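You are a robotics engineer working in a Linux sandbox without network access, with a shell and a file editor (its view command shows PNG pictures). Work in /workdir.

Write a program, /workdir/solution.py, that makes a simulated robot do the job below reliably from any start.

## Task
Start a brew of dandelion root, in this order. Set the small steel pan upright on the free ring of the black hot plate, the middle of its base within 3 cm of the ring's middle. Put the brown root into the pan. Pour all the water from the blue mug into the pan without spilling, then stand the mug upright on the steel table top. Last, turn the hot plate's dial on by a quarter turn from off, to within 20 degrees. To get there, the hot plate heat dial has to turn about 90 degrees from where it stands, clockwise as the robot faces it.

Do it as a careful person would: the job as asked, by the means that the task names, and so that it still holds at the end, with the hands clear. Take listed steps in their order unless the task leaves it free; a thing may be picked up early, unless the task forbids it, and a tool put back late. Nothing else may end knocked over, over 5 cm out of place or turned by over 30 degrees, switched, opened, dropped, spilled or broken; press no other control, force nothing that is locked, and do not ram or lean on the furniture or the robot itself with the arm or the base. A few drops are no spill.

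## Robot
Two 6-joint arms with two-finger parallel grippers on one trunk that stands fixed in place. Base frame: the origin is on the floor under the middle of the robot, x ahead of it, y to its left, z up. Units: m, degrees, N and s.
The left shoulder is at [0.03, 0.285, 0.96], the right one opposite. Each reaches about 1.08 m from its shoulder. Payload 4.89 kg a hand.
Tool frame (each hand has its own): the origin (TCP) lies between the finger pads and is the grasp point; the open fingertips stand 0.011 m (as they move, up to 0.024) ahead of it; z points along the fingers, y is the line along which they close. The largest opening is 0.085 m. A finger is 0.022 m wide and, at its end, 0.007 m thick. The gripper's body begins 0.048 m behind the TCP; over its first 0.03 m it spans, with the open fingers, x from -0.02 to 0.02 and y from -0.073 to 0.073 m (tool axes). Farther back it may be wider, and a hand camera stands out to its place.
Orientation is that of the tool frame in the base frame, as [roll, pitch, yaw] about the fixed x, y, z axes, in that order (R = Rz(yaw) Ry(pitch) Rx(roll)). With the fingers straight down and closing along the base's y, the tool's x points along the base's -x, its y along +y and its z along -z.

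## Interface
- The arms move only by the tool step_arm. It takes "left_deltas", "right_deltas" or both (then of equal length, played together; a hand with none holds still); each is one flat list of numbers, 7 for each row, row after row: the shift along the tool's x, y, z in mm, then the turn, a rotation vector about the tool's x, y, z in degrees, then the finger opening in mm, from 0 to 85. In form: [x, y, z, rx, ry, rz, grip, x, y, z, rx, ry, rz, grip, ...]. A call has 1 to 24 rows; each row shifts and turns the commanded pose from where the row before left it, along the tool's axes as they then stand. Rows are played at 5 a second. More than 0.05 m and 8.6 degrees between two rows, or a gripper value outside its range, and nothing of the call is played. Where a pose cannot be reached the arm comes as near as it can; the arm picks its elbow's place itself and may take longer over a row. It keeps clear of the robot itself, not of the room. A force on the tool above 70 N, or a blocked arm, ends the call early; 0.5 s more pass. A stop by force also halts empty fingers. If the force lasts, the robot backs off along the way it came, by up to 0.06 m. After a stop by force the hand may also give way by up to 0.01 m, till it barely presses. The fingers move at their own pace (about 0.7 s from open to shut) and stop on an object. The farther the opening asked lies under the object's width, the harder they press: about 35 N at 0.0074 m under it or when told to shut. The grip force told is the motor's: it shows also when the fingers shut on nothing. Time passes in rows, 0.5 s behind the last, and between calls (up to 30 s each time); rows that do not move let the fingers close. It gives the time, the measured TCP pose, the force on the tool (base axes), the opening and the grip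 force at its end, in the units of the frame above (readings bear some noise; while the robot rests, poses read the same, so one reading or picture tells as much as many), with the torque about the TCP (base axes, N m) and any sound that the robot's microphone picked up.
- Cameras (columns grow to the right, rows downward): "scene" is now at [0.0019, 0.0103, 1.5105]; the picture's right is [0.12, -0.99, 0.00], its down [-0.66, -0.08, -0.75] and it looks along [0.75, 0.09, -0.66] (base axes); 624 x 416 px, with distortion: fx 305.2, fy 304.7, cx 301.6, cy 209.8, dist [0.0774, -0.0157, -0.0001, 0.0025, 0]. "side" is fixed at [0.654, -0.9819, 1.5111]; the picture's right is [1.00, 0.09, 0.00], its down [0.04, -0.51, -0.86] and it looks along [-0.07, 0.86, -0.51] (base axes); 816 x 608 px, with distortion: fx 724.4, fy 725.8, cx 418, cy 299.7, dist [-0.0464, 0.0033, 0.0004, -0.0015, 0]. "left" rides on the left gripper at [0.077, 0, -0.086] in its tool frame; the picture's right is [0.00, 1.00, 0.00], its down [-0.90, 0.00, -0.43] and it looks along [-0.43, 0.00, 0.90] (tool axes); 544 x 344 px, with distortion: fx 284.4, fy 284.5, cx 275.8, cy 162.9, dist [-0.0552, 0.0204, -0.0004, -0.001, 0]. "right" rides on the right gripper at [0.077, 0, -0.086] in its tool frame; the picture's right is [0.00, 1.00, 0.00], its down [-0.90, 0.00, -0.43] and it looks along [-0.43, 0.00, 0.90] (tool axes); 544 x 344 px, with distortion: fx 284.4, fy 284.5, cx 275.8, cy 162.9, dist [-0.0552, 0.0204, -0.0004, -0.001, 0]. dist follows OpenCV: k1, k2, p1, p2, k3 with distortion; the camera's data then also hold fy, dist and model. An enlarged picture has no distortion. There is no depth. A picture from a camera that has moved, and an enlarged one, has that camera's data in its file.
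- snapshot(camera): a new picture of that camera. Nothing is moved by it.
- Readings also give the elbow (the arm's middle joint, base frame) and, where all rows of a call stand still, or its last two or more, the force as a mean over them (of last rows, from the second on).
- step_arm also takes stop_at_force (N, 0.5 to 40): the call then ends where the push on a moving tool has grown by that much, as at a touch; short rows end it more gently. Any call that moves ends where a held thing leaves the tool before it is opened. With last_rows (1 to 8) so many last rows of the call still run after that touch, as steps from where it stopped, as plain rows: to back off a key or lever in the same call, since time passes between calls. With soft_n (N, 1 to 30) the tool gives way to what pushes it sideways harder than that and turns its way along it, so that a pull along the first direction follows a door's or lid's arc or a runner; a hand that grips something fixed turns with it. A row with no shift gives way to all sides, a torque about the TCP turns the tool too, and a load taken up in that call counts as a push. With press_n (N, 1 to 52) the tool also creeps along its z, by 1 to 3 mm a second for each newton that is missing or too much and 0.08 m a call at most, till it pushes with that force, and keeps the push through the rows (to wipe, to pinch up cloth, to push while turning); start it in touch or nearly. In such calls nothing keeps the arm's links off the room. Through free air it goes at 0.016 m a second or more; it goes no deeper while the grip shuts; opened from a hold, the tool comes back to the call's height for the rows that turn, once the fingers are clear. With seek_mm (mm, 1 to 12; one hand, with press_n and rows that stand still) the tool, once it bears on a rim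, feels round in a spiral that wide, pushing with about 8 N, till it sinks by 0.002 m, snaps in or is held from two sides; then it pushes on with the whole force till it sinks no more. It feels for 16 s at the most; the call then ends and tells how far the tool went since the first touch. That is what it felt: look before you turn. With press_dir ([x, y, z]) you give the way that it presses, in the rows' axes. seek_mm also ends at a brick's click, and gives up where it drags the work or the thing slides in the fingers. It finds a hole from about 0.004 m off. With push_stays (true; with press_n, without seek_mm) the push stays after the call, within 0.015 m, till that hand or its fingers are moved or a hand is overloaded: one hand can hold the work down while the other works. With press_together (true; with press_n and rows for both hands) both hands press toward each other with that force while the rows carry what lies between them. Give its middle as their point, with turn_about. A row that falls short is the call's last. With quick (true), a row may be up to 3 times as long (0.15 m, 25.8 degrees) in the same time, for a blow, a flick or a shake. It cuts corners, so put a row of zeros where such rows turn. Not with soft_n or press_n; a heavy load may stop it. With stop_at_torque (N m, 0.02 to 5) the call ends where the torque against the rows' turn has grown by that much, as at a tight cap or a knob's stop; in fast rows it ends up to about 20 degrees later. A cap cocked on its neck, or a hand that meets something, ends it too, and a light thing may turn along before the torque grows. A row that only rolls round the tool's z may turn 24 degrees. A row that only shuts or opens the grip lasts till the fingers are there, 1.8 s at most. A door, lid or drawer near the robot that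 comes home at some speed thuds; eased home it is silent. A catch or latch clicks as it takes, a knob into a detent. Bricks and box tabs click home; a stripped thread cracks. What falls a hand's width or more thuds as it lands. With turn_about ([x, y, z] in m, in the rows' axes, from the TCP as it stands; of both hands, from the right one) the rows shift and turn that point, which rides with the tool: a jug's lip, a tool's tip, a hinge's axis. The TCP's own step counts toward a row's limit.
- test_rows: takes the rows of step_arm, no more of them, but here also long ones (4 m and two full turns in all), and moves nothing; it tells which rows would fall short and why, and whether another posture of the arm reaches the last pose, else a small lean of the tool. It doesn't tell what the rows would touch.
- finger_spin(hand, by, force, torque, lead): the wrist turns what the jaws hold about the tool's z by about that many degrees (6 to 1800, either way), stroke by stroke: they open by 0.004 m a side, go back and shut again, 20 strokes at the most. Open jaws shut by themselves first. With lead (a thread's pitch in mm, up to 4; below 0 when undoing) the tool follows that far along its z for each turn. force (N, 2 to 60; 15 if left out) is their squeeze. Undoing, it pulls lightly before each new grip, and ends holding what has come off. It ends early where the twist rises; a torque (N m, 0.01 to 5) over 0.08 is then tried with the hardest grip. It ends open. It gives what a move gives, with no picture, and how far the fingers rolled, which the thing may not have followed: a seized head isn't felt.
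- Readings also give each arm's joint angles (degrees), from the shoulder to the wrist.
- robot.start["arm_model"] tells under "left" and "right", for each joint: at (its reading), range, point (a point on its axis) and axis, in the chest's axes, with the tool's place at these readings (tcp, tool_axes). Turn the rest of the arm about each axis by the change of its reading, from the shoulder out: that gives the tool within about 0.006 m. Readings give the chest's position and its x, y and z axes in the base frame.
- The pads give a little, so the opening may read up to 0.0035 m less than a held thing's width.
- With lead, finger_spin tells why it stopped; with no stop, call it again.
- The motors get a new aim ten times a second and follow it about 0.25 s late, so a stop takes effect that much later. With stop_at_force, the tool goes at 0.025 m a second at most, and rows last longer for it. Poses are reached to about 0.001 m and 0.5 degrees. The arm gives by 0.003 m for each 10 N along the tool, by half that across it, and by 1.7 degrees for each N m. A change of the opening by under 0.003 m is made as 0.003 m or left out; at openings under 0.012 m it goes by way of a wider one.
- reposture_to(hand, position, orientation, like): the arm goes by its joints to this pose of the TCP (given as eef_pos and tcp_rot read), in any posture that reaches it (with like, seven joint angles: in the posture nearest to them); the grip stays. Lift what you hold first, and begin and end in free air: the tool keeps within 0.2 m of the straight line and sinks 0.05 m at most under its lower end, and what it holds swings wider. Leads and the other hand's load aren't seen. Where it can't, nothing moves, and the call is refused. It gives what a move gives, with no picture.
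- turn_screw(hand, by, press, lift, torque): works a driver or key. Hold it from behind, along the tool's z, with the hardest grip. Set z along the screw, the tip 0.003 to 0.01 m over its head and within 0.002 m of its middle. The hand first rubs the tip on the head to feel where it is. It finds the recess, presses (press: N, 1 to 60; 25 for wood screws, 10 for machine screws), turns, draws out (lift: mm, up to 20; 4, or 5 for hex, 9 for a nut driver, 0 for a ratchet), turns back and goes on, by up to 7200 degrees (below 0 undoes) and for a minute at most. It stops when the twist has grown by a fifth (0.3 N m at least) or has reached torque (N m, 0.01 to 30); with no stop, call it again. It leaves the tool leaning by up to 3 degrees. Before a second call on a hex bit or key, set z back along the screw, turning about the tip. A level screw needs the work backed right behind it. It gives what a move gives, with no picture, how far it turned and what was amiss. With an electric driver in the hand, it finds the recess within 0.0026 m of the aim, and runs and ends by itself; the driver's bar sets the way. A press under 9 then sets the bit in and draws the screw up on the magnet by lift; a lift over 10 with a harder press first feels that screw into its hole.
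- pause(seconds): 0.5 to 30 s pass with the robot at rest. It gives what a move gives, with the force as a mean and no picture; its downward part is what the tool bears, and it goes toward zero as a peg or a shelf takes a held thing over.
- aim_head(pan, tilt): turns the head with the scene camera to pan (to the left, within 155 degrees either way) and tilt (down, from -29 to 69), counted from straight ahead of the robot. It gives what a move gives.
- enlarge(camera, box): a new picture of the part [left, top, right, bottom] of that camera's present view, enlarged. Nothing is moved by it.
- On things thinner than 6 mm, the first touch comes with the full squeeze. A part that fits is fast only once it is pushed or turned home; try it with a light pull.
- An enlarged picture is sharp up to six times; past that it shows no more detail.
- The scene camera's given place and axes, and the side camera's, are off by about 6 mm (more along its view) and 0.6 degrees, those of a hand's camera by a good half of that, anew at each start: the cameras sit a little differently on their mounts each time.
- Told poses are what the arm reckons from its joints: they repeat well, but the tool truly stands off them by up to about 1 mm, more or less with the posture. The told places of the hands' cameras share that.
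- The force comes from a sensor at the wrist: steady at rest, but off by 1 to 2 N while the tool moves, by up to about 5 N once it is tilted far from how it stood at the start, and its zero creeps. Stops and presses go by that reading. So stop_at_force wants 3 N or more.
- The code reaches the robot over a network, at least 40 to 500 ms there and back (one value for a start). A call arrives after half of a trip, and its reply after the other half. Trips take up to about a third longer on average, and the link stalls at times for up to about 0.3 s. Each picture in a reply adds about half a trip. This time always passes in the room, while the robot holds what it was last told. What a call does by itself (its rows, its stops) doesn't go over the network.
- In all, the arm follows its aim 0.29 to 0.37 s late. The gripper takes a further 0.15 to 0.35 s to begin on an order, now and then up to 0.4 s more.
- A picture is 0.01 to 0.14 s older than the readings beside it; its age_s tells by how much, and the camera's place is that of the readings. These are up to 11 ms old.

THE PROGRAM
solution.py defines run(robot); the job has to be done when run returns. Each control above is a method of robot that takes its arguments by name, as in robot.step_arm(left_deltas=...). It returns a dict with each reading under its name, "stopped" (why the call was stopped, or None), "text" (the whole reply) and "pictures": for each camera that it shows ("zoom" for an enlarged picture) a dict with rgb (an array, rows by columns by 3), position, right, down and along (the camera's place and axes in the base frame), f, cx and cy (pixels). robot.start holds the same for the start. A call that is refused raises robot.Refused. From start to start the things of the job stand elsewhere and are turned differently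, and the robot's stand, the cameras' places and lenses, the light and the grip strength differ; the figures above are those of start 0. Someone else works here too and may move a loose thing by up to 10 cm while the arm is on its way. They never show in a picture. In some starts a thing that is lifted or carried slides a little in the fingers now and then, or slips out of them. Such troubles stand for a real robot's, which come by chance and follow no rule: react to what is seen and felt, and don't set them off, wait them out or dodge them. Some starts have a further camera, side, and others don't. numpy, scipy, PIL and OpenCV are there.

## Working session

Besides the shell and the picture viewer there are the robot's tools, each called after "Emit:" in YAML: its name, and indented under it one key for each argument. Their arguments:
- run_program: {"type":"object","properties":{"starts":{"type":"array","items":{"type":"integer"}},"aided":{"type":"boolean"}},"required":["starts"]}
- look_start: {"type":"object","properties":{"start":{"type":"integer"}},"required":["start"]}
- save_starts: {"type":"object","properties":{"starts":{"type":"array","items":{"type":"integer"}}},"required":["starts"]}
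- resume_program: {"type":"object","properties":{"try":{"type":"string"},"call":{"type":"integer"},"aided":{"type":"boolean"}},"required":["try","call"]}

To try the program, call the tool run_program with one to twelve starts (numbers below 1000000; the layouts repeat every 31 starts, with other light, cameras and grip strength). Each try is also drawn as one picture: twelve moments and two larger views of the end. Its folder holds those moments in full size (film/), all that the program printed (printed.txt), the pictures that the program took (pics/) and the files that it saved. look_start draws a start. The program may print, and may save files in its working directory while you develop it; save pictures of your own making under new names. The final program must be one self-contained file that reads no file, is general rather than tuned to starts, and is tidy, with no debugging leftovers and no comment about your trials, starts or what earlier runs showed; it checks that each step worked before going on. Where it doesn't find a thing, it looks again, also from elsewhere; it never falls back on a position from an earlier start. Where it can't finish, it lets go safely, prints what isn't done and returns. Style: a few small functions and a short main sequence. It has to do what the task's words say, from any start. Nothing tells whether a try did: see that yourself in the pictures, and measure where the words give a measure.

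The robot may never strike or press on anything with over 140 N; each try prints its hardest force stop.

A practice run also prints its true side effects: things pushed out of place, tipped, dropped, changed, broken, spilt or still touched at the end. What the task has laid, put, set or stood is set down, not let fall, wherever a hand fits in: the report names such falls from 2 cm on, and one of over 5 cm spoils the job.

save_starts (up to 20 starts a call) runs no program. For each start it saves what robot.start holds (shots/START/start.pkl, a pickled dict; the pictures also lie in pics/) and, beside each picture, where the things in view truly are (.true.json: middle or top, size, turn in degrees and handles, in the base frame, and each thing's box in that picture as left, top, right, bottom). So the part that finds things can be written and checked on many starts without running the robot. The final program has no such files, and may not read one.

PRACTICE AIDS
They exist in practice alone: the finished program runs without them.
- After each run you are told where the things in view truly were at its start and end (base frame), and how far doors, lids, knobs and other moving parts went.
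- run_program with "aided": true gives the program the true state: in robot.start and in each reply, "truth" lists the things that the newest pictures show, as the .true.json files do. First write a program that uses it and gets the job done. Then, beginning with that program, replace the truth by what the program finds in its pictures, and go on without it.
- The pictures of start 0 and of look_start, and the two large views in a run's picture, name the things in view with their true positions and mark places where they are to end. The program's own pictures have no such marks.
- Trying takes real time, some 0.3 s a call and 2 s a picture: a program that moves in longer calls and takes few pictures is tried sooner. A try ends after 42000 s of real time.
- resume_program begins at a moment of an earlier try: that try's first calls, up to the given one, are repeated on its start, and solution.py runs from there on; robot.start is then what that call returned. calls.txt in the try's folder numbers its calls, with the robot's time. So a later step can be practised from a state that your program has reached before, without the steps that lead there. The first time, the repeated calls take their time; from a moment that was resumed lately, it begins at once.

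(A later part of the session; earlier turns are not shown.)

```bash
cd /workdir && cat dev/p_job.py
```

```text
# ---------------------------------------------------------------- the robot at the table


class Trouble(Exception):
    """A step can't go on as planned."""


def require(condition, otherwise):
    if not condition:
        raise Trouble(otherwise)


class Hand:
    def __init__(self, robot, side):
        self.robot, self.side, self.grip, self.trail = robot, side, 85.0, []
        self.read(robot.start)

    def read(self, reply):
        self.pose = shift(*reply[self.side + "_eef_pos"])
        self.pose[:3, :3] = Rotation.from_euler("xyz", reply[self.side + "_tcp_rot"], degrees=True).as_matrix()
        self.width, self.pressure = reply[self.side + "_grip_width"], reply[self.side + "_finger_force"]
        return reply["stopped"]

    def play(self, poses, **options):
        """Play these poses as rows; returns why that ended early, if it did."""
        for start in range(0, len(poses), 24):
            chunk, rows = poses[start:start + 24], []
            for a, b in zip([self.pose] + chunk, chunk):
                step = inv(a) @ b
                rows += [*step[:3, 3] * 1000, *Rotation.from_matrix(step[:3, :3]).as_rotvec(degrees=True), self.grip]
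            stopped = self.read(self.robot.step_arm(**{self.side + "_deltas": list(map(float, rows))}, **options))
            self.trail += chunk[:1 + int(np.argmin([np.dot(gap(self.pose, pose), (1, 0.002)) for pose in chunk]))]
            if stopped or np.greater(gap(self.pose, chunk[-1]), (0.01, 4)).any():
                return stopped or "it fell short"
        return None

    def move(self, *path, grip=None, step=0.04, twist=7.0):
        self.grip = self.grip if grip is None else grip
        stopped = self.play(between([self.pose, *path], step, twist))
        require(not stopped, f"the arm was stopped: {stopped}")

    def feel(self, goal, force):
        """Go slowly toward the goal; True if that ends at a touch."""
        return bool(self.play(between([self.pose, goal], step=0.005), stop_at_force=force))

    def squeeze(self, grip, **options):
        self.grip = grip
        self.play([self.pose], **options)

    def view(self, box=None):
        if box:
            return View(self.robot.enlarge(camera=self.side, box=box)["pictures"]["zoom"])
        return View(self.robot.snapshot(camera=self.side)["pictures"][self.side], self.width)


class Bench:
    """The working hand, what it holds, and where things were last seen."""

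    def __init__(self, robot):
        self.robot, self.hands = robot, {side: Hand(robot, side) for side in ("left", "right")}
        self.hand = self.idle = self.plate = self.held = self.hold = self.root_in_pan = None
        self.places, self.doubted = {}, {}

    def blocks(self, but=None):
        blocks = [block(np.eye(4), *spans) for spans in TRUNK] + [block(self.plate, *spans) for spans in FURNITURE]
        for vessel in (PAN, MUG):
            if vessel.name in self.places and vessel is not but:
                blocks += vessel_blocks(vessel, self.places[vessel.name])
        return blocks + arm_blocks(self.idle.side, self.idle.pose)

    def go(self, goal, load=NO_LOAD, **manner):
        score, path = route(self.hand.side, self.hand.pose, goal, self.blocks(but=self.held), load)
        require(score > 0, "there is no free way for the arm")
        self.hand.move(*path[1:], **manner)

    def views(self, spot, distance, facing=(0, 0, -1), count=2, box=None):
        """Views of a spot by the hand camera, each from another side."""
        poses = viewpoints(self.hand.side, self.hand.pose, spot, distance, self.blocks(), facing)
        while poses and count:
            score, path = route(self.hand.side, self.hand.pose, poses[0], self.blocks())
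            poses = [pose for pose in poses if gap(pose, path[-1])[1] > (35 if score > 0.5 else 1)]
            if score > 0.5:
                count -= 1
                self.hand.move(*path[1:], grip=85)
                yield self.hand.view(box)

    def sweep(self):
        """Views of the surroundings: by the head, and by the hands where their arms are in its way."""
        for hand in self.hands.values():
            hand.move(parked(hand.side))
        for aside in (0, -35, 35):
            self.robot.aim_head(pan=self.robot.start["head pan, tilt"][0] + aside, tilt=38)
            yield View(self.robot.enlarge(camera="scene", box=[132, 90, 492, 330])["pictures"]["zoom"])
            for hand in self.hands.values():
                hand.move(parked(hand.side, aside))
                yield hand.view()

    def find_plate(self):
        for view in self.sweep():
            self.plate = find_plate(view)
            if self.plate is not None:
                self.hand, self.idle = list(self.hands.values())[::1 if self.plate[1, 3] > 0 else -1]
                self.idle.move(parked(self.idle.side))
                for near in self.views(carry(self.plate, (-0.03, 0, PLATE_Z)), 0.42):
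                    plate = find_plate(near)
                    if plate is not None:
                        self.plate = plate
                        return
                self.go(parked(self.hand.side))
        raise Trouble("I can't find the hot plate")

    def guesses(self, thing):
        """Where a thing may be: where it was last seen, then what shows in wide views of the table."""
        if thing.name in self.places:
            yield self.places[thing.name]
        for x, y in ((-0.12, 0.25), (-0.15, 0.0), (-0.15, 0.5)):
            for view in self.views(carry(self.plate, (x, y, TABLE_Z)), 0.52):
                for other in (PAN, MUG, ROOT):
                    pose = find(view, other, self.plate) if other is thing or other.name not in self.places else None
                    if pose is not None:
                        self.places[other.name] = pose
                        if other is thing:
                            yield pose

    def locate(self, thing):
        for guess in self.guesses(thing):
            for view in self.views(carry(guess, thing.middle), 0.3):
                pose = find(view, thing, self.plate, guess)
                if pose is not None:
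                    self.places[thing.name] = pose
                    return pose
        raise Trouble(f"I can't find the {thing.name}")

    def doubt(self, thing):
        """Have a thing looked for anew, unless that has been done already and it was found at the same place."""
        earlier, self.doubted[thing.name] = self.doubted.get(thing.name, np.eye(4)), self.places[thing.name]
        require(gap(earlier, self.places[thing.name])[0] < 0.01, f"the {thing.name} seems to have been moved")

    def confirm(self, thing):
        """See that a thing is still where it was, and tell its place, made more exact across the fingers."""
        place, across = self.places[thing.name], self.hand.pose[:3, 1] * (1, 1, 0)
        seen = refit(self.hand.view(), thing, place)
        if seen is not None:
            return shift(*across * (across @ (seen - place)[:3, 3])) @ place
        self.doubt(thing)
        return place

    def glance(self, vessel):
        """See by the head, unless the arm hides it, that a vessel hasn't been moved while the hand looked elsewhere."""
        place = self.places[vessel.name]
        x, y, z = place[:3, 3] - HEAD
        self.robot.aim_head(pan=bearing((x, y)), tilt=bearing((np.hypot(x, y), -z)))
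        seen = find(View(self.robot.enlarge(camera="scene", box=[222, 140, 402, 260])["pictures"]["zoom"]), vessel, self.plate)
        NOTE('glance', None if seen is None else gap(seen, place))
        if seen is not None and gap(seen, place)[0] > 0.04:
            self.doubt(vessel)

    def pinch(self, vessel, plan):
        hand = self.hand
        self.go(lifted(self.places[vessel.name] @ plan.grasp, HOVER), grip=vessel.opening)
        place = self.confirm(vessel)
        grasp = place @ plan.grasp
        hand.move(lifted(grasp, HOVER - 0.01))
        require(not hand.feel(grasp, 3.5), f"the hand met something on its way down to the {vessel.name}")
        hand.squeeze(0)
        NOTE('pinched', hand.width, hand.pressure)
        require(hand.width > 0.002, f"the fingers missed the {vessel.name}")
        self.held, self.hold, hand.trail = vessel, plan.hold, [grasp]
        hand.move(lifted(grasp, 0.01), lifted(place @ plan.hold, 0.03), step=0.008, twist=2)

    def check_mug(self):
        """See how the mug lies in the fingers by now; returns its tilt."""
        tool = self.hand.pose
        seen = find_held_mug(self.hand.view(), tool @ inv(self.hold), tool)
        require(seen is not None, "I can't see the mug in the fingers")
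        NOTE('mug tilt', np.degrees(np.arccos(seen[2, 2])), 'slid %.3f %.0f' % gap(self.hold, inv(seen) @ tool), self.hand.width)
        self.hold = inv(seen) @ tool
        return np.degrees(np.arccos(seen[2, 2]))

    def carry(self, goal):
        self.go(goal, vessel_balls(self.held, self.hold), step=0.02, twist=4)

    def stand(self, place):
        """Carry the held vessel over this place, lower it till it bears there, and let go."""
        hand, vessel = self.hand, self.held
        self.carry(lifted(place @ self.hold, CARRY))
        if vessel is MUG:
            self.check_mug()
            hand.move(lifted(place @ self.hold, 0.03), step=0.015, twist=3)
        require(hand.feel(lifted(place @ self.hold, -0.015), 4.5), f"the {vessel.name} didn't come to stand")
        NOTE('stood at', (hand.pose - place @ self.hold)[:3, 3].round(4), hand.width)
        hand.squeeze(vessel.opening)
        self.held, self.places[vessel.name] = None, place
        hand.move(lifted(hand.pose, HOVER), step=0.015)

    def move_vessel(self, vessel, places):
        plan = plan_carry(self.hand.side, vessel, self.places[vessel.name], places, self.blocks(but=vessel))
        require(plan, f"the {vessel.name} is out of reach")
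        self.pinch(vessel, plan)
        self.stand(plan.path[-1] @ inv(plan.hold))
        return self.locate(vessel)

    def let_go(self):
        """Put back what the hand still holds, the way it came, and lift the hand clear."""
        hand = self.hand
        if self.held and hand.width > 0.002:
            back = hand.trail[::-1]
            hand.play(between([hand.pose] + [pose for pose in back if gap(pose, back[-1])[0] > 0.028], 0.02, 4))
            hand.feel(lifted(back[-1], -0.01), 4.5)
        self.held = None
        hand.squeeze(max(hand.grip, 32))
        hand.play(between([hand.pose, lifted(hand.pose, HOVER)], 0.015))


# ---------------------------------------------------------------- the job


def set_pan(bench):
    def off_ring(pan):
        return gap(pan, bench.plate @ shift(z=PLATE_Z))[0]

    require(next(bench.guesses(MUG), None) is not None, "I can't find the mug, which the arm has to keep clear of")
    if off_ring(bench.locate(PAN)) > 0.017:
        require(off_ring(bench.move_vessel(PAN, ring_places(bench.plate))) < 0.017, "the pan stands off the ring")


def root_is_in_pan(bench, looks):
    for view in bench.views(carry(bench.places["pan"], PAN.middle), 0.3, count=looks):
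        pan = refit(view, PAN, bench.places["pan"])
        root = None if pan is None else find_root_in_pan(view, pan)
        if root is not None:
            bench.places["pan"], bench.root_in_pan = pan, inv(pan) @ root
            return True
    return False


def take_root(bench, grasp):
    hand = bench.hand
    opening = root_opening(grasp)
    bench.go(bench.places["root"] @ grasp @ shift(z=-HOVER), grip=26)
    grasp = bench.confirm(ROOT) @ grasp
    hand.move(grasp @ shift(z=-0.045))
    require(not hand.feel(lifted(grasp, 0.008), 3.5), "the hand met something on its way down to the root")
    hand.feel(lifted(grasp, -0.008), 3)
    NOTE('root touch', (hand.pose - grasp)[2, 3], 'tilt', np.degrees(np.arcsin(grasp[2, 1])))
    hand.move(lifted(hand.pose, 0.001))
    hand.squeeze(opening)
    NOTE('root grip', hand.width, hand.pressure, opening)
    require(hand.pressure > 4, "the fingers missed the root")
    bench.held, hand.trail = ROOT, [hand.pose]
    hand.move(lifted(grasp, 0.03), step=0.01)


def pour_from(bench, mug):
    return plan_pour(bench.hand.side, mug, bench.places["pan"], bench.root_in_pan, bench.blocks(but=MUG))


def add_root(bench):
    set_pan(bench)
    if root_is_in_pan(bench, 1):
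        return
    hand = bench.hand
    pour = pour_from(bench, bench.locate(MUG)) or pour_from(bench, table_places(bench.plate)[0])
    require(pour, "there is no room to pour into the pan")
    tipped_mug = pour.path[-1] @ inv(pour.hold)
    plan = plan_root(hand.side, bench.locate(ROOT), bench.places["pan"], tipped_mug, bench.blocks(but=PAN))
    require(plan, "the root is out of reach")
    take_root(bench, plan.grasp)
    above, laid = plan.path
    bench.go(above, root_balls(plan.hold), step=0.03)
    bench.confirm(PAN)
    hand.move(lifted(laid, 0.03), step=0.015)
    hand.feel(lifted(laid, -0.02), 3)
    NOTE('laid', (hand.pose - laid)[:3, 3].round(4), hand.width, hand.pressure)
    hand.squeeze(22)
    bench.held = None
    hand.move(above, step=0.015)
    require(root_is_in_pan(bench, 3), "I can't see the root in the pan")


def take_mug(bench):
    """Bring the mug upright over the pan; where it stands too awkwardly for pouring, stand it elsewhere first."""
    plan = pour_from(bench, bench.locate(MUG))
    if not plan or plan.score < 0.3:
        plan = pour_from(bench, bench.move_vessel(MUG, table_places(bench.plate)))
    require(plan, "the mug is out of reach")
    NOTE('pour plan', plan.score)
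    bench.pinch(MUG, plan)
    bench.carry(plan.path[0])
    bench.glance(PAN)


def pour_water(bench):
    hand = bench.hand
    set_pan(bench)
    take_mug(bench)
    bench.check_mug()
    hold = bench.hold
    found = pours(hand.side, hold, bench.places["pan"], bench.root_in_pan, bench.blocks(but=MUG))
    found = best_pours(found, hold, hand.pose, 200)
    require(found and found[0][0] > 0.1, "the mug has slid too far in the fingers")
    path = found[0][1]
    NOTE('pour', found[0][0], gap(hand.pose, path[0])[1], 'room', stream_room(path[-1] @ inv(hold), bench.places['pan'] @ bench.root_in_pan))
    bench.carry(path[0])
    way_back = list(hand.trail)
    hand.move(*path[LEAD_IN], step=0.015, twist=3)
    for part in (STROKE, REST):
        hand.move(*path[part])
        bench.robot.pause(seconds=1 if part is STROKE else 2.5)
    tilt = bench.check_mug()
    if tilt < 100:
        hand.move(path[-1] @ inv(hold) @ bench.hold, step=0.008, twist=3)
        bench.robot.pause(seconds=2.5)
        tilt = bench.check_mug()
    hand.move(*[pose @ inv(hold) @ bench.hold for pose in path[-2::-1]], step=0.02)
    hand.trail = way_back
    require(tilt >= 100, "the mug didn't tip far enough")


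def stand_mug(bench):
    if bench.held:
        hand = bench.hand
        bench.stand(plan_stand(hand.side, hand.pose, bench.hold, table_places(bench.plate), bench.blocks(but=MUG)))
    if bench.locate(MUG)[2, 3] > TABLE_Z + 0.01:
        bench.move_vessel(MUG, table_places(bench.plate))


def read_dial(bench):
    """The dial's frame, and how far it has been turned on."""
    expected = bench.plate @ DIAL
    for view in bench.views(carry(expected, (-0.015, 0, 0)), 0.22, expected[:3, 0], 3, [166, 93, 386, 233]):
        dial = find_dial(view, bench.plate)
        if dial is not None:
            moved = inv(expected) @ dial
            NOTE('dial', moved[:3, 3].round(4), np.degrees(np.arctan2(moved[2, 1], moved[1, 1])))
            return expected @ shift(*moved[:3, 3] * 0.6), np.degrees(np.arctan2(moved[2, 1], moved[1, 1]))
    raise Trouble("I can't see the dial")


def twist_dial(bench, dial, by):
    """Grip the dial and turn it in three strokes, letting the hand settle on its middle before each."""
    hand, angles = bench.hand, np.linspace(-by / 2, by / 2, 19)
    bench.go(dial_pose(dial, angles[0], 0.03, 0.06), grip=48)
    try:
        require(not hand.feel(dial_pose(dial, angles[0], 0.026), 3.5), "the hand met something on its way to the dial")
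        require(hand.feel(dial_pose(dial, angles[0], 0.0), 3), "the fingers didn't reach the dial's foot")
        dial = dial @ shift(0.012 + carry(inv(dial), (hand.pose @ shift(z=0.014))[:3, 3])[0])
        hand.move(dial_pose(dial, angles[0]))
        for start in (0, 6, 12):
            hand.squeeze(0, soft_n=3)
            require(hand.width > 0.028, "the fingers missed the dial")
            NOTE('centred', (inv(dial_pose(dial, angles[start])) @ hand.pose)[:3, 3].round(4), gap(dial_pose(dial, angles[start]), hand.pose)[1], hand.width)
            dial = shift(*(hand.pose - dial_pose(dial, angles[start]))[:3, 3]) @ dial
            hand.move(*[dial_pose(dial, angle) for angle in angles[start + 1:start + 7]])
    finally:
        hand.squeeze(48)
        hand.play(between([hand.pose, hand.pose @ shift(z=-HOVER)], 0.015))


def turn_dial(bench):
    dial, angle = read_dial(bench)
    if abs(angle - 90) > 13:
        twist_dial(bench, dial, 90 if abs(angle) < 13 else 90 - angle)
        require(abs(read_dial(bench)[1] - 90) <= 13, "the dial doesn't stand at a quarter turn")


STEPS = [("set the pan on the ring", set_pan), ("put the root into the pan", add_root), ("pour the water", pour_water),
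         ("stand the mug on the table", stand_mug), ("turn the dial", turn_dial)]


def attempt(step, bench, tries=5):
    for left in reversed(range(tries)):
        try:
            return step(bench)
        except (Trouble, bench.robot.Refused) as trouble:
            print(f"{trouble}." + (" I'll try again." if left else ""))
            bench.let_go()
    raise Trouble("that went wrong too often")


def run(robot):
    bench, todo = Bench(robot), list(STEPS)
    try:
        bench.find_plate()
        while todo:
            attempt(todo[0][1], bench)
            todo.pop(0)
        bench.go(parked(bench.hand.side))
    except (Trouble, robot.Refused) as trouble:
        print(f"Stopping, as {trouble}.")
    print("Not done: " + "; ".join(name for name, _ in todo) + "." if todo else "The brew is started.")
```

```bash
cd /workdir && cat dev/p_plan.py && cat dev/p_debug.py && cat dev/dbg.sh
```

```text
# ---------------------------------------------------------------- plans

HANG = 6.5      # a vessel that is pinched by its rim hangs this far off the line of the fingers
HOVER = 0.06    # the hand comes down on a thing from this far above its grasp
CARRY = 0.08    # a vessel is brought this far above its place, so that it stays clear even if it slides in the fingers
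ROOT_SLOPE = 33  # the root is longer than the pan is wide, so it goes in aslant
LIP_BACK = 0.019  # the mug's lip is held this far short of the pan's middle
CAMERA = shift(0.077, 0, -0.086) @ turn(y=-25.4)  # on the tool, z along its view

Plan = namedtuple("Plan", "score grasp hold path")


def pinches(side, vessel, pose, blocks, leans):
    """The rim pinches within reach, as (ease, grasp, hold): the tool in the vessel's frame, standing and hanging."""
    found, blocks = [], blocks + ball_blocks(pose, vessel.parts)
    open_fingers = np.array([(0, sign * (vessel.opening / 2000 + y), z, 0.011)
                             for y, z in ((0.001, 0.004), (0.016, -0.022)) for sign in (1, -1)])
    for azimuth, wall, lean in product(range(0, 360, 12), (1, -1), leans):
        spot = turn(z=azimuth) @ shift(0.00008 * lean, wall * vessel.wall, vessel.height - 0.022 + 0.00022 * abs(lean))
        tool = aim(0, lean) @ shift(z=-0.005)
        grasp, hold = spot @ tool, spot @ turn(x=-wall * HANG) @ tool
        score = ease(side, [pose @ grasp, lifted(pose @ hold, 0.03), lifted(pose @ grasp, HOVER)], blocks, open_fingers)
        if score > 0:
            found.append((score * (1 - abs(lean) / 250 - 0.1 * (lean < 0)), grasp, hold))
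    return found


def with_route(side, options, start_of, blocks, load_of):
    """Of the best few plans, the one that is best when the way to its path's beginning is counted too."""
    best = None
    for plan in sorted(options, key=first, reverse=True)[:20]:
        if plan.score <= 0 or best and best.score >= 0.7 * plan.score:
            break
        score = plan.score * min(1.0, route(side, start_of(plan), plan.path[0], blocks, load_of(plan))[0] / 0.6)
        if score > (best.score if best else 0):
            best = plan._replace(score=score)
    return best


def dial_pose(dial, angle, out=0.016, up=0.0):
    """The hand over the dial with its fingers on the round body, swung clockwise by `angle`."""
    return dial @ turn(x=angle) @ shift(-out, 0, up) @ aim(0, 15) @ shift(z=-0.014)


def plan_carry(side, vessel, pose, places, blocks):
    """Pinch a vessel and stand it at one of these places, turning it no more than need be."""
    options, leans = [], (10, 22, 33, 42, 50) + (() if vessel is MUG else (-33, -45))  # the mug's side has to show
    for (score, grasp, hold), place in product(pinches(side, vessel, pose, blocks, leans), places):
        path = [lifted(place @ hold, CARRY), place @ hold]
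        score = min(score, ease(side, path, blocks))
        twist = abs(grasp[1, 3]) / vessel.wall  # the handle's weight would turn the vessel in the fingers
        options.append(Plan(score * (1 - gap(pose, place)[1] / 900 - twist / 6), grasp, hold, path))
    return with_route(side, options, lambda plan: lifted(pose @ plan.hold, 0.03), blocks,
                      lambda plan: vessel_balls(vessel, plan.hold))


def ring_places(plate):
    """The pan on the ring with its handle out of the way of the later steps."""
    return [plate @ shift(z=PLATE_Z) @ turn(z=a) for a in (-120, -90, -60, 45, 70, 95)]


def table_places(plate):
    """The mug on the stretch of table that the pan has left free."""
    return [plate @ shift(-0.17, 0.28, TABLE_Z) @ turn(z=a) for a in range(0, 360, 20)]


def root_pose(pan, azimuth, aside):
    """The root aslant in the pan, its x toward the lower end."""
    return pan @ turn(z=azimuth) @ shift(-0.002 - 12 * aside ** 2, aside, 0.047) @ turn(y=ROOT_SLOPE)


def stream_room(mug, root):
    """How far the root lies to one side of the line along which a tipped mug pours. Water that hits it may splash out."""
    offsets = (carry(root, ROOT_LINE) - mug[:3, 3]) @ turn(z=bearing(mug[:3, 2]))[:3, 1]
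    return max(offsets.min(), -offsets.max())


def plan_root(side, root, pan, tipped_mug, blocks):
    """Grasp the root across its thicker half and lay it into the pan beside the coming stream, either end first."""
    wall = [block(pan @ shift(*spot), (0, 0), (0, 0), (0, PAN.height), 0.006) for spot in circle(0.068, count=24)]
    grasps = []
    for along, facing, lean, tilt in product((0.015, 0.025, 0.035), (0, 180), (-20, -10, 0, 10, 20), (0, 8, -8, 15, -15)):
        tips = 0.0015 + 0.011 * abs(np.sin(np.radians(lean))) + 0.014 * abs(np.sin(np.radians(tilt)))
        grasp = shift(along, 0, tips - 0.007) @ turn(x=tilt) @ aim(facing, lean) @ shift(z=-0.024)
        score = ease(side, [root @ grasp, root @ grasp @ shift(z=-HOVER)], blocks + vessel_blocks(PAN, pan))
        if score > 0:
            liking = min(score, 0.3) - abs(tilt) / 120 - abs(lean) / 200
            grasps += [(liking - flip / 1200, grasp, turn(z=flip) @ turn(x=-tilt) @ grasp) for flip in (0, 180)]
    lies = [root_pose(pan, *lie) for lie in product(range(0, 360, 10), (0.022, -0.022, 0.012, -0.012))]
    lies = sorted(lies, key=partial(stream_room, tipped_mug))[-40:]
    options = []
    for (liking, grasp, hold), lie in product(sorted(grasps, key=first)[::-1], lies):
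        path = [lifted(lie @ hold, 0.085), lie @ hold]
        room = ease(side, path, blocks + wall + ball_blocks(pan, PAN.parts[:-1]))
        if room > 0:
            merit = min(room, 0.3) + 25 * stream_room(tipped_mug, lie) - gap(root @ grasp, path[1])[1] / 1500
            options.append(Plan(0.3 + liking + merit, grasp, hold, path))
        if len(options) > 120:
            break
    return with_route(side, options, lambda plan: lifted(root @ plan.grasp, 0.03), blocks + vessel_blocks(PAN, pan),
                      lambda plan: root_balls(plan.hold))


def root_opening(grasp):
    """Some 3 mm under the width of the tapered root at this grasp: enough to hold it, and too little to break it."""
    along, tilt = (grasp @ shift(z=0.024))[0, 3], abs(grasp[2, 1])
    return 5.0 + 120 * along - 1.5 * tilt


def root_balls(hold):
    return np.c_[carry(inv(hold), ROOT_LINE[::3]), np.full(5, 0.008)]


def pour_pose(tilt):
    """The mug in the pan's frame, x toward its lip, which is held low and well back, so that a surge stays in the pan."""
    slope = np.radians(np.clip(tilt, 1, 90))
    rise = 0.018 + np.cos(slope) * min(MUG.height, (PAN.rim - LIP_BACK) / np.sin(slope))  # for its side to clear the rim
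    return shift(-LIP_BACK, 0, PAN.height + rise) @ turn(y=tilt) @ shift(-MUG.rim, 0, -MUG.height)


POUR = np.array([lifted(pour_pose(0), 0.03), *map(pour_pose, [0, 15, *np.linspace(30, 115, 25)])])
LEAD_IN, STROKE, REST = slice(1, 4), slice(4, 19), slice(19, None)  # the stroke is brisk, as a slow stream dribbles


def pours(side, hold, pan, root, blocks):
    """The paths that tip a mug, held so, over a part of its rim that is far from the fingers, as (score, path)."""
    found, across = [], bearing(-hold[:2, 1] * (hold[:2, 1] @ hold[:2, 3]))
    for mugs in (pan @ nudges(yaw=range(0, 360, 10))[:, None] @ nudges(y=(0.023, -0.023))).reshape(-1, 1, 4, 4) @ POUR:
        liking = 1 if root is None else np.interp(stream_room(mugs[-1], pan @ root), (0, 0.035), (0.3, 1))
        for aside in (25, -25, 40, -40, 55, -55):
            path = mugs @ turn(z=aside - across) @ hold
            score = ease_at(side, path, blocks, NO_LOAD).min()
            if score > 0:
                found.append((score * liking * (1 - abs(aside) / 200), list(path)))
    return found


def best_pours(found, hold, start, most_turn):
    """Of these, the best few that keep the handle out of the stream and turn the hand little from where it starts."""
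    def liking(path):
        handle_rise = (path[-1] @ inv(hold))[2, 0]
        return np.interp(handle_rise, (-0.6, -0.35), (0, 1)) * (1 - gap(start, path[0])[1] / most_turn)

    return sorted([(score * liking(path), path) for score, path in found], key=first, reverse=True)[:6]


def plan_pour(side, mug, pan, root, blocks):
    """Pinch the mug so that it can be brought over the pan and tipped."""
    around, known, options = blocks + vessel_blocks(PAN, pan), {}, []
    for score, grasp, hold in pinches(side, MUG, mug, around, (28, 38, 48)):
        kind = tuple(hold[2].round(3))  # the same all round the rim
        if kind not in known:
            known[kind] = pours(side, hold, pan, root, around)
        options += [Plan(min(score, pour_score), grasp, hold, path)
                    for pour_score, path in best_pours(known[kind], hold, mug @ hold, 900)]
    return with_route(side, options, lambda plan: lifted(mug @ plan.hold, 0.03), around,
                      lambda plan: vessel_balls(MUG, plan.hold))


def plan_stand(side, start, hold, places, blocks):
    """The place where the hand best stands the mug that it holds."""
    def liking(place):
        return ease(side, [place @ hold, lifted(place @ hold, CARRY)], blocks) - gap(start, place @ hold)[1] / 600

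    return max(places, key=liking)


def parked(side, aside=0):
    sign = mirror(side)[1]
    return turn(z=-sign * abs(aside) / 2) @ shift(0.3, sign * 0.7, 1.32) @ aim(sign * 30)


def viewpoints(side, start, spot, distance, blocks, facing):
    """The poses from which the hand camera has a free view of a spot; first those near, and looking along `facing`."""
    sight = np.c_[carry(CAMERA, np.linspace((0, 0, 0.1), (0, 0, distance - 0.1), 4)), np.full(4, 0.015)]
    options = []
    for azimuth, slant in product(range(0, 360, 15), (-25, -10, 10, 25, 35, 45, 55, 65)):
        camera = shift(*spot) @ aim(azimuth, slant) @ shift(z=-distance)
        pose, askew = camera @ inv(CAMERA), np.degrees(np.arccos(np.clip(camera[:3, 2] @ facing, -1, 1)))
        score = ease(side, [pose], blocks, sight)
        if score > 0.4 and askew < 56:
            options.append((score - askew / 90 - (25 - min(slant, 25)) / 200 - gap(start, pose)[1] / 600, pose))
    return [pose for _, pose in sorted(options, key=first, reverse=True)]


import pickle, sys
def heading(p): return bearing(p[:3,0])
def NOTE(*a):
    f=sys._getframe(1); w=[]
    while f and f.f_code.co_name not in ('attempt','run'): w.append(f.f_code.co_name); f=f.f_back
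    print('  .',*[round(float(x),4 if abs(x)<0.05 else 2) if isinstance(x,(float,np.floating)) else x for x in a],'@','<'.join([n for n in w if n not in('best_above','find','refit','find_vessel','find_root')][:3]))
_locate=Bench.locate
def _loc(self,thing):
    P=_locate(self,thing); t=next((t for t in self.robot.truth if t['name']=={'pan':'milk pan','mug':'enamel mug','root':'dandelion root'}[thing.name]),None)
    l=inv(self.plate)@P; e=''
    if t:
        dx,dy={'pan':(-0.075,0.003),'mug':(-0.016,0),'root':(0,0)}[thing.name]; d=inv(shift(*t['centre'][:2])@turn(z=t['yaw'])@shift(dx,dy))@P
        e='err %.0f %.0f %.0f'%(d[0,3]*1000,d[1,3]*1000,heading(d))
    print('  = %s %.3f %.3f %.3f %.0f'%(thing.name,*l[:3,3],heading(l)),e); return P
Bench.locate=_loc
class _Spy:
    def __init__(self, robot):
        self.robot, self.start, self.Refused, self.n, self.log, self.last, self.clock = robot, robot.start, robot.Refused, 0, [], {}, 0
        self.widths = {}; self.note(robot.start, 'start')
    def note(self, reply, where):
        self.truth = reply.get('truth', [])
        for t in reply.get('truth', []):
            if t['name'] in ('milk pan', 'enamel mug', 'dandelion root'):
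                key = (*np.round(t['centre'], 3).tolist(), round(t.get('yaw', 0)), round(t.get('tilt', 0)))
                old = self.last.get(t['name'])
                if old and (np.abs(np.subtract(key, old)) > (.002, .002, .002, 2, 2)).any():
                    print('      truth', t['name'], key, 'at', where)
                self.last[t['name']] = key
    def __getattr__(self, name):
        def call(**kw):
            reply = getattr(self.robot, name)(**kw); self.n += 1
            f = sys._getframe(1); where = []
            while f and f.f_code.co_name not in ('attempt', 'run'):
                where.append(f.f_code.co_name); f = f.f_back
            where = '<'.join(where)
            self.note(reply, where)
            if reply.get('stopped') and 'as much as was asked' not in reply['stopped']:
                print('   STOP', self.n, where, reply['stopped'])
            heard = [l for l in reply['text'].split('\n') if l.startswith('heard')]
            if heard: print('   ', self.n, where, heard)
            for cam, p in (reply.get('pictures') or {}).items():
                if 'truth' in reply: p['truth'] = reply['truth']
                if name in ('snapshot', 'enlarge'):
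                    self.log.append(dict(p, rgb=cv2.imencode('.png', p['rgb'])[1].tobytes(), where=where, call=self.n, cam=cam, width=self.widths.get(kw['camera'])))
            self.widths.update({c: reply[c + '_grip_width'] for c in ('left', 'right') if c + '_grip_width' in reply})
            self.clock = reply.get('clock', self.clock)
            return reply
        return call
_run = run
def run(robot):
    spy, out = _Spy(robot), sys.stdout
    sys.stdout = open('debug.txt', 'w')
    try:
        _run(spy)
    finally:
        print('calls', spy.n, 'clock', spy.clock)
        sys.stdout.close(); sys.stdout = out
        print(''.join(l for l in open('debug.txt') if 'again' in l or 'Stopping' in l or 'Not done' in l or 'STOP' in l)[:900], end='')
        pickle.dump(spy.log, open('log.pkl', 'wb'))
grep -v "truth" /workdir/runs/$1/debug.txt | grep -v "@ guesses" | grep -v centred | sed 's/^ *//; s/^\. //; s/ *fit / /; s/<[a-z_<]*$//' | tr '\n' ';' | cut -c1-${2:-2500}; echo
```

```bash
cd /workdir && cat dev/p_see.py
```

```text
# ---------------------------------------------------------------- seeing: models of the things are matched to pictures


def blur(image, sigma):
    return cv2.GaussianBlur(image, (0, 0), sigma)


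class View:
    """A picture, as the features by which things are told: edges, darkness, blue and brown."""

    def __init__(self, picture, opening=None):
        self.picture, self.eye = picture, np.array(picture["position"])
        self.axes = np.array([picture["right"], picture["down"], picture["along"]])
        logs = np.log(blur(picture["rgb"].astype("f4"), 0.7) + 25)
        red, green, blue = logs.transpose(2, 0, 1)
        self.dark, self.blue = -logs.mean(2), blue - np.maximum(red, green)
        self.brown = np.minimum(blur(green - blue, 0.8), 3 * blur(red - green, 0.8))
        self.seen = np.pad(np.ones(np.subtract(red.shape, 4), "f4"), 2)
        for sign in (1, -1) if opening is not None else ():
            self.hide_finger(sign, opening / 2)
        down, right = np.gradient(logs, axis=(0, 1))
        slope = np.mean((right + 1j * down) ** 2, axis=2)  # squared, so that light-to-dark counts like dark-to-light
        size = np.sqrt(np.abs(slope))
        edges = slope / (size + 1e-6) / (blur(size, 4) + 0.015)
        self.edges = blur(edges.real, 1.0) + 1j * blur(edges.imag, 1.0)

    def hide_finger(self, sign, aside):
        tool = np.eye(4)
        tool[:3] = np.c_[-self.axes[1], self.axes[0], self.axes[2], self.eye]
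        tip = 0.026 - 7 * aside ** 2
        pad = [(x, aside + y, z) for x in (-0.012, 0.012) for y in (-0.001, 0.008) for z in (tip, tip - 0.04)]
        links = [(x, y, z) for x in (-0.014, 0.014) for y, z in (
            (aside, tip - 0.04), (aside + 0.024, tip - 0.034), (0.07, -0.06), (0.0, -0.062))]
        for corners in (pad, links):
            pixels = self.pixels(carry(tool @ inv(CAMERA), np.multiply(corners, (1, sign, 1))))
            cv2.fillConvexPoly(self.seen, cv2.convexHull(np.c_[pixels.real, pixels.imag].astype("i4")), 0)

    def scale(self, points):
        """Pixels to the metre at these points."""
        return self.picture["f"] / np.maximum((points - self.eye) @ self.axes[2], 0.01)

    def pixels(self, points):
        """Where points show, as column + 1j * row."""
        camera, local = self.picture, (points - self.eye) @ self.axes.T
        x, y = (np.clip(local[..., k] / np.maximum(local[..., 2], 1e-3), -1.5, 1.5) for k in (0, 1))
        (k1, k2, p1, p2, k3), r2 = camera.get("dist", [0] * 5), x * x + y * y
        bulge = 1 + r2 * (k1 + r2 * (k2 + r2 * k3)) + 2 * (p1 * y + p2 * x)
        return (camera["cx"] + camera["f"] * (x * bulge + p2 * r2)
                + 1j * (camera["cy"] + camera.get("fy", camera["f"]) * (y * bulge + p1 * r2)))

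    def at(self, image, pixels):
        return image[np.clip(pixels.imag + 0.5, 0, image.shape[0] - 1).astype(int),
                     np.clip(pixels.real + 0.5, 0, image.shape[1] - 1).astype(int)]

    def spots(self, height, step):
        """The points at this height that show at every so many pixels."""
        rows, columns = np.mgrid[0:self.seen.shape[0]:step, 0:self.seen.shape[1]:step].reshape(2, -1)
        camera = self.picture
        rays = np.c_[columns - camera["cx"], rows - camera["cy"], np.full(len(rows), camera["f"])] @ self.axes
        rays = rays[rays[:, 2] < -0.25 * camera["f"]]
        return self.eye + rays * (height - self.eye[2]) / rays[:, 2:]

    def mean(self, values, pixels):
        """The mean over what isn't hidden, scaled down where much is."""
        seen = self.at(self.seen, pixels)
        return (values * seen).sum(-1) / np.maximum(seen.sum(-1), 0.6 * seen.shape[-1])

    def outline(self, poses, *lines):
        """For each pose, how well the picture's edges follow these lines of a model."""
        traces = [self.pixels(placed(poses, line)) for line in lines]
        middles = np.hstack([(trace[:, 1:] + trace[:, :-1]) / 2 for trace in traces])
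        courses = np.hstack([np.diff(trace) for trace in traces]) + 1e-9
        return self.mean(np.minimum(-(self.at(self.edges, middles) * courses.conj() / courses).real, 1.5), middles)

    def rod(self, feature, poses, line, radii, cap):
        """For each pose, by how much a rod along this line stands out in a feature from what lies on both sides of it."""
        points = placed(poses, line)
        trace = self.pixels(points)
        course, half = np.gradient(trace, axis=1) + 1e-9, radii * self.scale(points)
        across = 1j * course / np.abs(course)
        inside = np.mean([self.at(feature, trace + across * half * k) for k in (-0.6, 0, 0.6)], 0)
        left, right = (self.at(feature, trace + across * (1.15 * half + 2.5) * k) for k in (-1, 1))
        return self.mean(np.clip((inside - np.maximum(left, right)) / cap, -1, 1), trace)


def peaks(score, poses, count, apart=0.012):
    """The best few of these poses that aren't next to a better one."""
    scores = np.concatenate([[]] + [score(poses[k:k + 5000]) for k in range(0, len(poses), 5000)])
    while count and len(poses):
        best, count = poses[scores.argmax()], count - 1
        yield best
        far = np.linalg.norm(poses[:, :3, 3] - best[:3, 3], axis=1) > apart
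        poses, scores = poses[far], scores[far]


def refine(score, pose, **reach):
    """The best pose within this reach of the given one, as (score, pose)."""
    for part in (1, 0.25, 0.08):
        poses = pose @ nudges(**{way: np.linspace(-far, far, 9) * part for way, far in reach.items()})
        scores = score(poses)
        pose = poses[scores.argmax()]
    return scores.max(), pose


def best_above(least, fits):
    score, pose = max(fits, key=first, default=(0, None))
    NOTE('fit', score)
    return pose if score > least else None


def best_heading(score, pose):
    return next(peaks(score, pose @ nudges(yaw=np.arange(0, 360, 2)), 1))


def hoop(radius, z, count=32):
    return circle(radius, z, count)[[*range(count), 0]]


PLATE_TOP = [np.linspace((*a, PLATE_Z), (*b, PLATE_Z), 17) for a, b in (
    ((-0.176, -0.14), (0.143, -0.14)), ((0.143, -0.14), (0.143, 0.14)),
    ((0.143, 0.14), (-0.176, 0.14)), ((-0.176, 0.14), (-0.176, -0.14)))]


def find_plate(view):
    """The hot plate's frame, by the two circles of its ring and the outline of its top."""
    def ring(poses):
        return view.outline(poses, hoop(0.104, PLATE_Z), hoop(0.044, PLATE_Z, 16))

    def whole(poses):
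        return np.sqrt(np.maximum(ring(poses), 0) * np.maximum(view.outline(poses, *PLATE_TOP), 0))

    spots = view.spots(PLATE_Z, 2) * (1, 1, 0)
    spots = spots[np.linalg.norm(spots, axis=1) < 1.3]
    found = [refine(whole, best_heading(whole, refine(ring, pose, x=0.006, y=0.006)[1]), x=0.003, y=0.003, yaw=3)
             for pose in peaks(ring, poses_at(spots), 5)]
    return best_above(0.8, found)


def sides(line, half_widths):
    return [line + np.outer(half_widths, (0, sign, 0)) for sign in (1, -1)]


RIMS = {"pan": hoop(0.0695, 0.07), "mug": hoop(0.0425, 0.078)}
PAN_HANDLE = np.linspace((0.075, 0, 0.055), (0.2, 0, 0.086), 16), np.interp(range(16), (4, 12), (0.0105, 0.015))
ROOT_BENDS = (-1.1, 0, 1.1)
MUG_HANDLE = carry(shift(0.05, 0, 0.045) @ turn(x=90), circle(0.022, count=16)[[4, 3, 2, 1, 0, 15]]), np.full(6, 0.0075)


def find_vessel(view, vessel, spots, guess):
    """A vessel that stands on one of these spots, by its rim and its handle."""
    def rim(poses):
        return view.outline(poses, RIMS[vessel.name])

    def handle(poses):
        if vessel is MUG:
            return 0.4 * view.outline(poses, *sides(*MUG_HANDLE)) + view.rod(view.blue, poses, *MUG_HANDLE, 0.25)
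        return 0.6 * (view.outline(poses, *sides(*PAN_HANDLE)) + view.rod(view.dark, poses, *PAN_HANDLE, 0.35).clip(0))

    fits = [refine(rim, pose, x=0.005, y=0.005) for pose in peaks(rim, poses_at(spots), 8)]
    for rim_score, pose in sorted(fits, key=first, reverse=True):
        pose = best_heading(handle, pose)
        handle_score = handle(pose[None])[0]
        skin = view.at(view.blue, view.pixels(carry(pose, np.r_[circle(MUG.wall, 0.04, 16), MUG_HANDLE[0]])))
        is_blue = np.sort(skin)[-5:].mean() > np.median(view.blue) + 0.14
        if rim_score > 0.7: NOTE(vessel.name, rim_score, handle_score, np.sort(skin)[-5:].mean() - np.median(view.blue))
        if rim_score < (0.72 if handle_score > 0.8 else 0.85) or vessel is MUG and not is_blue:
            continue
        if handle_score > 0.33 or vessel is MUG and guess is None:
            return pose
        if vessel is PAN and guess is not None and gap(pose, guess)[0] < 0.02:  # a black handle over the black plate
            return shift(*(pose - guess)[:3, 3]) @ guess
    return None


def root_likeness(view, poses, bend=0.0):
    along = np.linspace(-0.063, 0.063, 15)
    line, radii = np.c_[along, bend * (along - 0.015) ** 2, 0 * along], 0.005 + 0.043 * along
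    brown = view.rod(view.brown, poses, line[6:], radii[6:], 0.25)
    shape = view.outline(poses, *sides(line, radii)) + view.rod(view.dark, poses, line, radii, 0.5)
    return np.sqrt(np.maximum(brown, 0) * np.maximum(shape, 0))


def find_root(view, poses, least):
    """The root near one of these poses: a tapered, slightly bent rod that is darker and browner than its ground."""
    return best_above(least, [refine(partial(root_likeness, view, bend=bend), pose @ turn(z=flip), x=0.024, y=0.004, yaw=8)
                              for pose in peaks(partial(root_likeness, view), poses, 3, 0.04)
                              for bend in ROOT_BENDS for flip in (0, 180)])


def find_root_in_pan(view, pan):
    lies = product(range(0, 360, 6), np.arange(-0.03, 0.031, 0.003))
    return find_root(view, np.array([root_pose(pan, *lie) for lie in lies]), 0.3)


def footholds(view, plate, height):
    """The places on the table and on the hot plate above which something at this height would show."""
    found = []
    for level in (TABLE_Z, PLATE_Z):
        spots = view.spots(level + height, 2) - (0, 0, height)
        x, y, _ = carry(inv(plate), spots).T
        on_plate, in_oven = (abs(x + 0.0165) < 0.16) & (abs(y) < 0.14), (x > -0.125) & (y > 0.425)
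        found.append(spots[(abs(x) < 0.288) & (y > -0.25) & (y < 0.9) & ~in_oven & (on_plate == (level == PLATE_Z))])
    return np.concatenate(found)


def find(view, thing, plate, guess=None):
    """The pose of a thing on the table or the hot plate, or None. A close look at a guess has to be surer."""
    if thing is not ROOT:
        return find_vessel(view, thing, footholds(view, plate, thing.height), guess)
    spots = footholds(view, plate, 0.007) + (0, 0, 0.007)
    browner = view.at(view.brown - blur(view.brown, 8), view.pixels(spots))
    poses = poses_at(spots[np.argsort(browner)[-400:]])[:, None] @ nudges(yaw=np.arange(0, 360, 10))
    return find_root(view, poses.reshape(-1, 4, 4), 0.5 if guess is None else 0.62)


def silhouette(view, vessel, pose):
    """The lines of a vessel that show from the camera: its rim, the near side of its foot and its two flanks."""
    x, y, _ = carry(inv(pose), view.eye)
    angles = np.arctan2(y, x) + np.arccos(min(vessel.wall / np.hypot(x, y), 1)) * np.linspace(-1, 1, 13)
    foot = np.c_[vessel.wall * np.cos(angles), vessel.wall * np.sin(angles), np.full(13, 0.003)]
    flanks = [np.linspace(end, end + (0, 0, vessel.height - 0.01), 9) for end in foot[[0, -1]]]
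    return [RIMS[vessel.name], foot * (0.97, 0.97, 1)] + flanks


def refit(view, thing, pose):
    """The pose of a thing that is expected within about a centimetre of the given one, or None."""
    if thing is ROOT:
        return best_above(0.35, [refine(partial(root_likeness, view, bend=bend), pose, x=0.012, y=0.012) for bend in ROOT_BENDS])
    lines = silhouette(view, MUG, pose) if thing is MUG else [RIMS["pan"], hoop(0.06, 0.005, 24)]
    around = nudges(x=np.arange(-0.1, 0.1, 0.003), y=np.arange(-0.1, 0.1, 0.003))
    elsewhere = view.outline(pose @ around[np.linalg.norm(around[:, :3, 3], axis=1) > 0.02], *lines).max()
    return best_above(max(0.4, elsewhere - 0.05), [refine(lambda poses: view.outline(poses, *lines), pose, x=0.012, y=0.012)])


def facing(point, poses):
    """These poses of a round thing, each turned about its own z to have x toward a point."""
    return poses @ nudges(yaw=bearing(np.einsum("nij,ni->jn", poses[:, :3, :3], point - poses[:, :3, 3])))


def find_held_mug(view, mug, tool):
    """The mug in the fingers, where it may have slid and turned from this pose: by its outline and its blue side."""
    rim, foot, *flanks = silhouette(view, MUG, facing(view.eye, mug[None])[0])
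    blue = np.clip(view.blue - np.median(view.blue[view.seen == 0]), 0, 0.2) / 0.2  # bluer than the fingers
    grip = tool @ shift(z=0.01)

    def blueness(poses, out):
        wider = 1 + np.array([out, out, 0]) / MUG.wall
        pixels = view.pixels(placed(poses, np.r_[foot - (0, 0, out), foot + (0, 0, 0.07 + out), np.vstack(flanks) * wider]))
        return view.mean(view.at(blue, pixels), pixels)

    def likeness(poses):
        poses = facing(view.eye, poses)
        contrast = np.mean([blueness(poses, -out) - blueness(poses, out) for out in (0.002, 0.006, 0.015)], 0)
        askew = np.linalg.det((inv(poses) @ grip)[:, :2, [1, 3]])  # pinching fingers close toward the mug's axis
        return contrast + view.outline(poses, rim, foot, *flanks) - 0.2 * (askew / 0.01) ** 2

    random, middle = np.random.default_rng(0), np.zeros(6)
    spread = np.diag(np.square([0.008, 0.001, 0.012, 8, 14, 6]))
    for _ in range(14):
        slides = random.multivariate_normal(middle, spread, 1200)
        poses = grip @ poses_at(slides[:, :3], slides[:, 3:]) @ inv(grip) @ mug
        scores = likeness(poses)
        best = slides[np.argsort(scores)[-60:]]
        middle, spread = best.mean(0), 1.4 * np.cov(best.T)
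    seen = poses[scores.argmax()]
    return best_above(0.85, [(scores.max(), seen @ turn(z=-bearing((inv(mug) @ seen)[:3, 0])))])


def find_dial(view, plate):
    """The dial, turned about its x as its bar stands, or None."""
    face = carry(shift(-0.014) @ turn(y=90), hoop(0.0155, 0))
    bar = sides(np.linspace((-0.023, 0, -0.014), (-0.023, 0, 0.014), 17), np.full(17, 0.0038))

    def likeness(poses):
        return (view.outline(poses, face) + view.outline(poses, *bar)) / 2

    shifts = np.arange(-0.012, 0.0121, 0.0008)
    poses = plate @ DIAL @ nudges(y=shifts, z=shifts, roll=np.arange(-40, 140, 5))
    return best_above(0.45, [refine(likeness, pose, y=0.001, z=0.001, roll=6) for pose in peaks(likeness, poses, 3, 0.002)])
```

```bash
cd /workdir && grep "root grip\|pinched\|root touch\|laid" runs/112_*/debug.txt | cut -c1-170; cat dev/e_grip.py
```

```text
runs/112_start103/debug.txt:  . pinched 0.0129 19.9 @ pinch<move_vessel<set_pan
runs/112_start103/debug.txt:  . root touch -0.0009 tilt 0.0 @ take_root<add_root
runs/112_start103/debug.txt:  . root grip 0.0105 11.0 6.8 @ take_root<add_root
runs/112_start103/debug.txt:  . laid [0.0003 0.0004 0.0017] 0.0105 11.2 @ add_root
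runs/112_start103/debug.txt:  . pinched 0.014 22.1 @ pinch<take_mug<pour_water
runs/112_start105/debug.txt:  . pinched 0.0104 43.0 @ pinch<move_vessel<set_pan
runs/112_start105/debug.txt:  . root touch -0.0011 tilt 15.0 @ take_root<add_root
runs/112_start105/debug.txt:  . root grip 0.0071 22.8 6.41 @ take_root<add_root
runs/112_start105/debug.txt:  . laid [ 0.0005 -0.0003  0.0026] 0.0071 22.7 @ add_root
runs/112_start105/debug.txt:  . pinched 0.0112 43.6 @ pinch<take_mug<pour_water
runs/112_start110/debug.txt:  . pinched 0.0104 40.8 @ pinch<move_vessel<set_pan
runs/112_start110/debug.txt:  . root touch -0.0017 tilt 0.0 @ take_root<add_root
runs/112_start110/debug.txt:  . root grip 0.0097 19.1 6.8 @ take_root<add_root
runs/112_start110/debug.txt:  . laid [ 0.0006  0.0005 -0.0011] 0.0097 19.5 @ add_root
runs/112_start110/debug.txt:  . pinched 0.0108 41.0 @ pinch<take_mug<pour_water
runs/112_start112/debug.txt:  . pinched 0.0099 29.4 @ pinch<move_vessel<set_pan
runs/112_start112/debug.txt:  . pinched 0.007 28.7 @ pinch<move_vessel<set_pan
runs/112_start112/debug.txt:  . root touch -0.0022 tilt 0.0 @ take_root<add_root
runs/112_start112/debug.txt:  . root grip 0.0112 16.8 6.8 @ take_root<add_root
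runs/112_start112/debug.txt:  . laid [-0.0001 -0.0007 -0.0025] 0.0109 16.6 @ add_root
runs/112_start112/debug.txt:  . pinched 0.0125 29.7 @ pinch<take_mug<pour_water
runs/112_start113/debug.txt:  . pinched 0.0091 37.7 @ pinch<move_vessel<set_pan
runs/112_start113/debug.txt:  . root touch -0.0017 tilt 0.0 @ take_root<add_root
runs/112_start113/debug.txt:  . root grip 0.0108 19.6 6.8 @ take_root<add_root
runs/112_start113/debug.txt:  . laid [0.0004 0.0001 0.0001] 0.0108 18.9 @ add_root
runs/112_start113/debug.txt:  . pinched 0.0108 38.4 @ pinch<take_mug<pour_water
runs/112_start114/debug.txt:  . pinched 0.0095 30.7 @ pinch<move_vessel<set_pan
runs/112_start114/debug.txt:  . root touch -0.0007 tilt -15.0 @ take_root<add_root
runs/112_start114/debug.txt:  . root grip 0.0087 6.2 6.41 @ take_root<add_root
runs/112_start114/debug.txt:  . laid [-0.0001  0.0005  0.0003] 0.0059 0.1 @ add_root
runs/112_start114/debug.txt:  . pinched 0.012 30.6 @ pinch<take_mug<pour_water
runs/112_start115/debug.txt:  . pinched 0.0105 43.2 @ pinch<move_vessel<set_pan
runs/112_start115/debug.txt:  . root touch -0.0019 tilt 0.0 @ take_root<add_root
runs/112_start115/debug.txt:  . root grip 0.0107 19.0 6.8 @ take_root<add_root
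runs/112_start115/debug.txt:  . laid [ 0.0006 -0.0004 -0.0014] 0.0107 18.0 @ add_root
runs/112_start115/debug.txt:  . pinched 0.0107 43.1 @ pinch<take_mug<pour_water
runs/112_start116/debug.txt:  . pinched 0.0096 25.8 @ pinch<move_vessel<set_pan
runs/112_start116/debug.txt:  . root touch -0.0016 tilt 0.0 @ take_root<add_root
runs/112_start116/debug.txt:  . root grip 0.0109 13.9 6.8 @ take_root<add_root
runs/112_start116/debug.txt:  . laid [0.0004 0.0002 0.0015] 0.0104 12.8 @ add_root
runs/112_start116/debug.txt:  . pinched 0.0117 27.2 @ pinch<take_mug<pour_water
runs/112_start117/debug.txt:  . pinched 0.0073 21.2 @ pinch<move_vessel<set_pan
runs/112_start117/debug.txt:  . root touch -0.0013 tilt 0.0 @ take_root<add_root
runs/112_start117/debug.txt:  . root grip 0.0112 9.9 6.8 @ take_root<add_root
runs/112_start117/debug.txt:  . laid [-0.0002  0.0005 -0.0007] 0.0112 10.2 @ add_root
runs/112_start117/debug.txt:  . pinched 0.0132 21.4 @ pinch<take_mug<pour_water
runs/112_start118/debug.txt:  . pinched 0.0092 39.8 @ pinch<move_vessel<set_pan
runs/112_start118/debug.txt:  . root touch -0.0017 tilt 0.0 @ take_root<add_root
runs/112_start118/debug.txt:  . root grip 0.0105 18.5 6.8 @ take_root<add_root
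runs/112_start118/debug.txt:  . laid [0.0008 0.     0.0154] 0.01 17.8 @ add_root
runs/112_start118/debug.txt:  . pinched 0.0108 40.8 @ pinch<take_mug<pour_water
runs/112_start119/debug.txt:  . pinched 0.0092 26.3 @ pinch<move_vessel<set_pan
runs/112_start119/debug.txt:  . root touch -0.0018 tilt 0.0 @ take_root<add_root
runs/112_start119/debug.txt:  . root grip 0.0104 8.0 6.8 @ take_root<add_root
runs/112_start119/debug.txt:  . laid [-0.0001 -0.0001 -0.0006] 0.0104 8.4 @ add_root
runs/112_start120/debug.txt:  . pinched 0.0092 33.0 @ pinch<move_vessel<set_pan
runs/112_start120/debug.txt:  . root touch -0.0013 tilt 0.0 @ take_root<add_root
runs/112_start120/debug.txt:  . root grip 0.0108 15.4 6.8 @ take_root<add_root
runs/112_start120/debug.txt:  . laid [ 0.0001 -0.0006 -0.0014] 0.0108 15.0 @ add_root
runs/112_start120/debug.txt:  . pinched 0.0116 34.8 @ pinch<take_mug<pour_water
from e_base import *
from e_base import _seen
rows=[]
for r in runs(*sys.argv[1:]):
  if not os.path.exists('/workdir/runs/%s/debug.txt'%r): continue
  G=[l.split() for l in open('/workdir/runs/%s/debug.txt'%r) if 'root grip' in l]
  E=[l.split() for l in open('/workdir/runs/%s/debug.txt'%r) if '= root' in l]
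  P=[p for p in log(r) if 'confirm<take_root' in p['where']]
  if not G or not P: continue
  p=P[0]; R=tpose('root',p); T=inv(R)@p['T']@shift(z=HOVER+0.024)
  along=T[0,3]-T[0,2]/T[2,2]*(T[2,3]+0.0055); est=along-float(E[0][7])/1000
  rows.append((round(along*1000),round(est*1000),round(np.degrees(np.arcsin(T[0,2]))),round(np.degrees(np.arcsin(T[1,2]))),float(G[0][3])*1000,float(G[0][4]),r[9:]))
for x in sorted(rows): print('%d %d ln%d tl%d w%.1f F%.0f #%s'%x,end=' | ')
```

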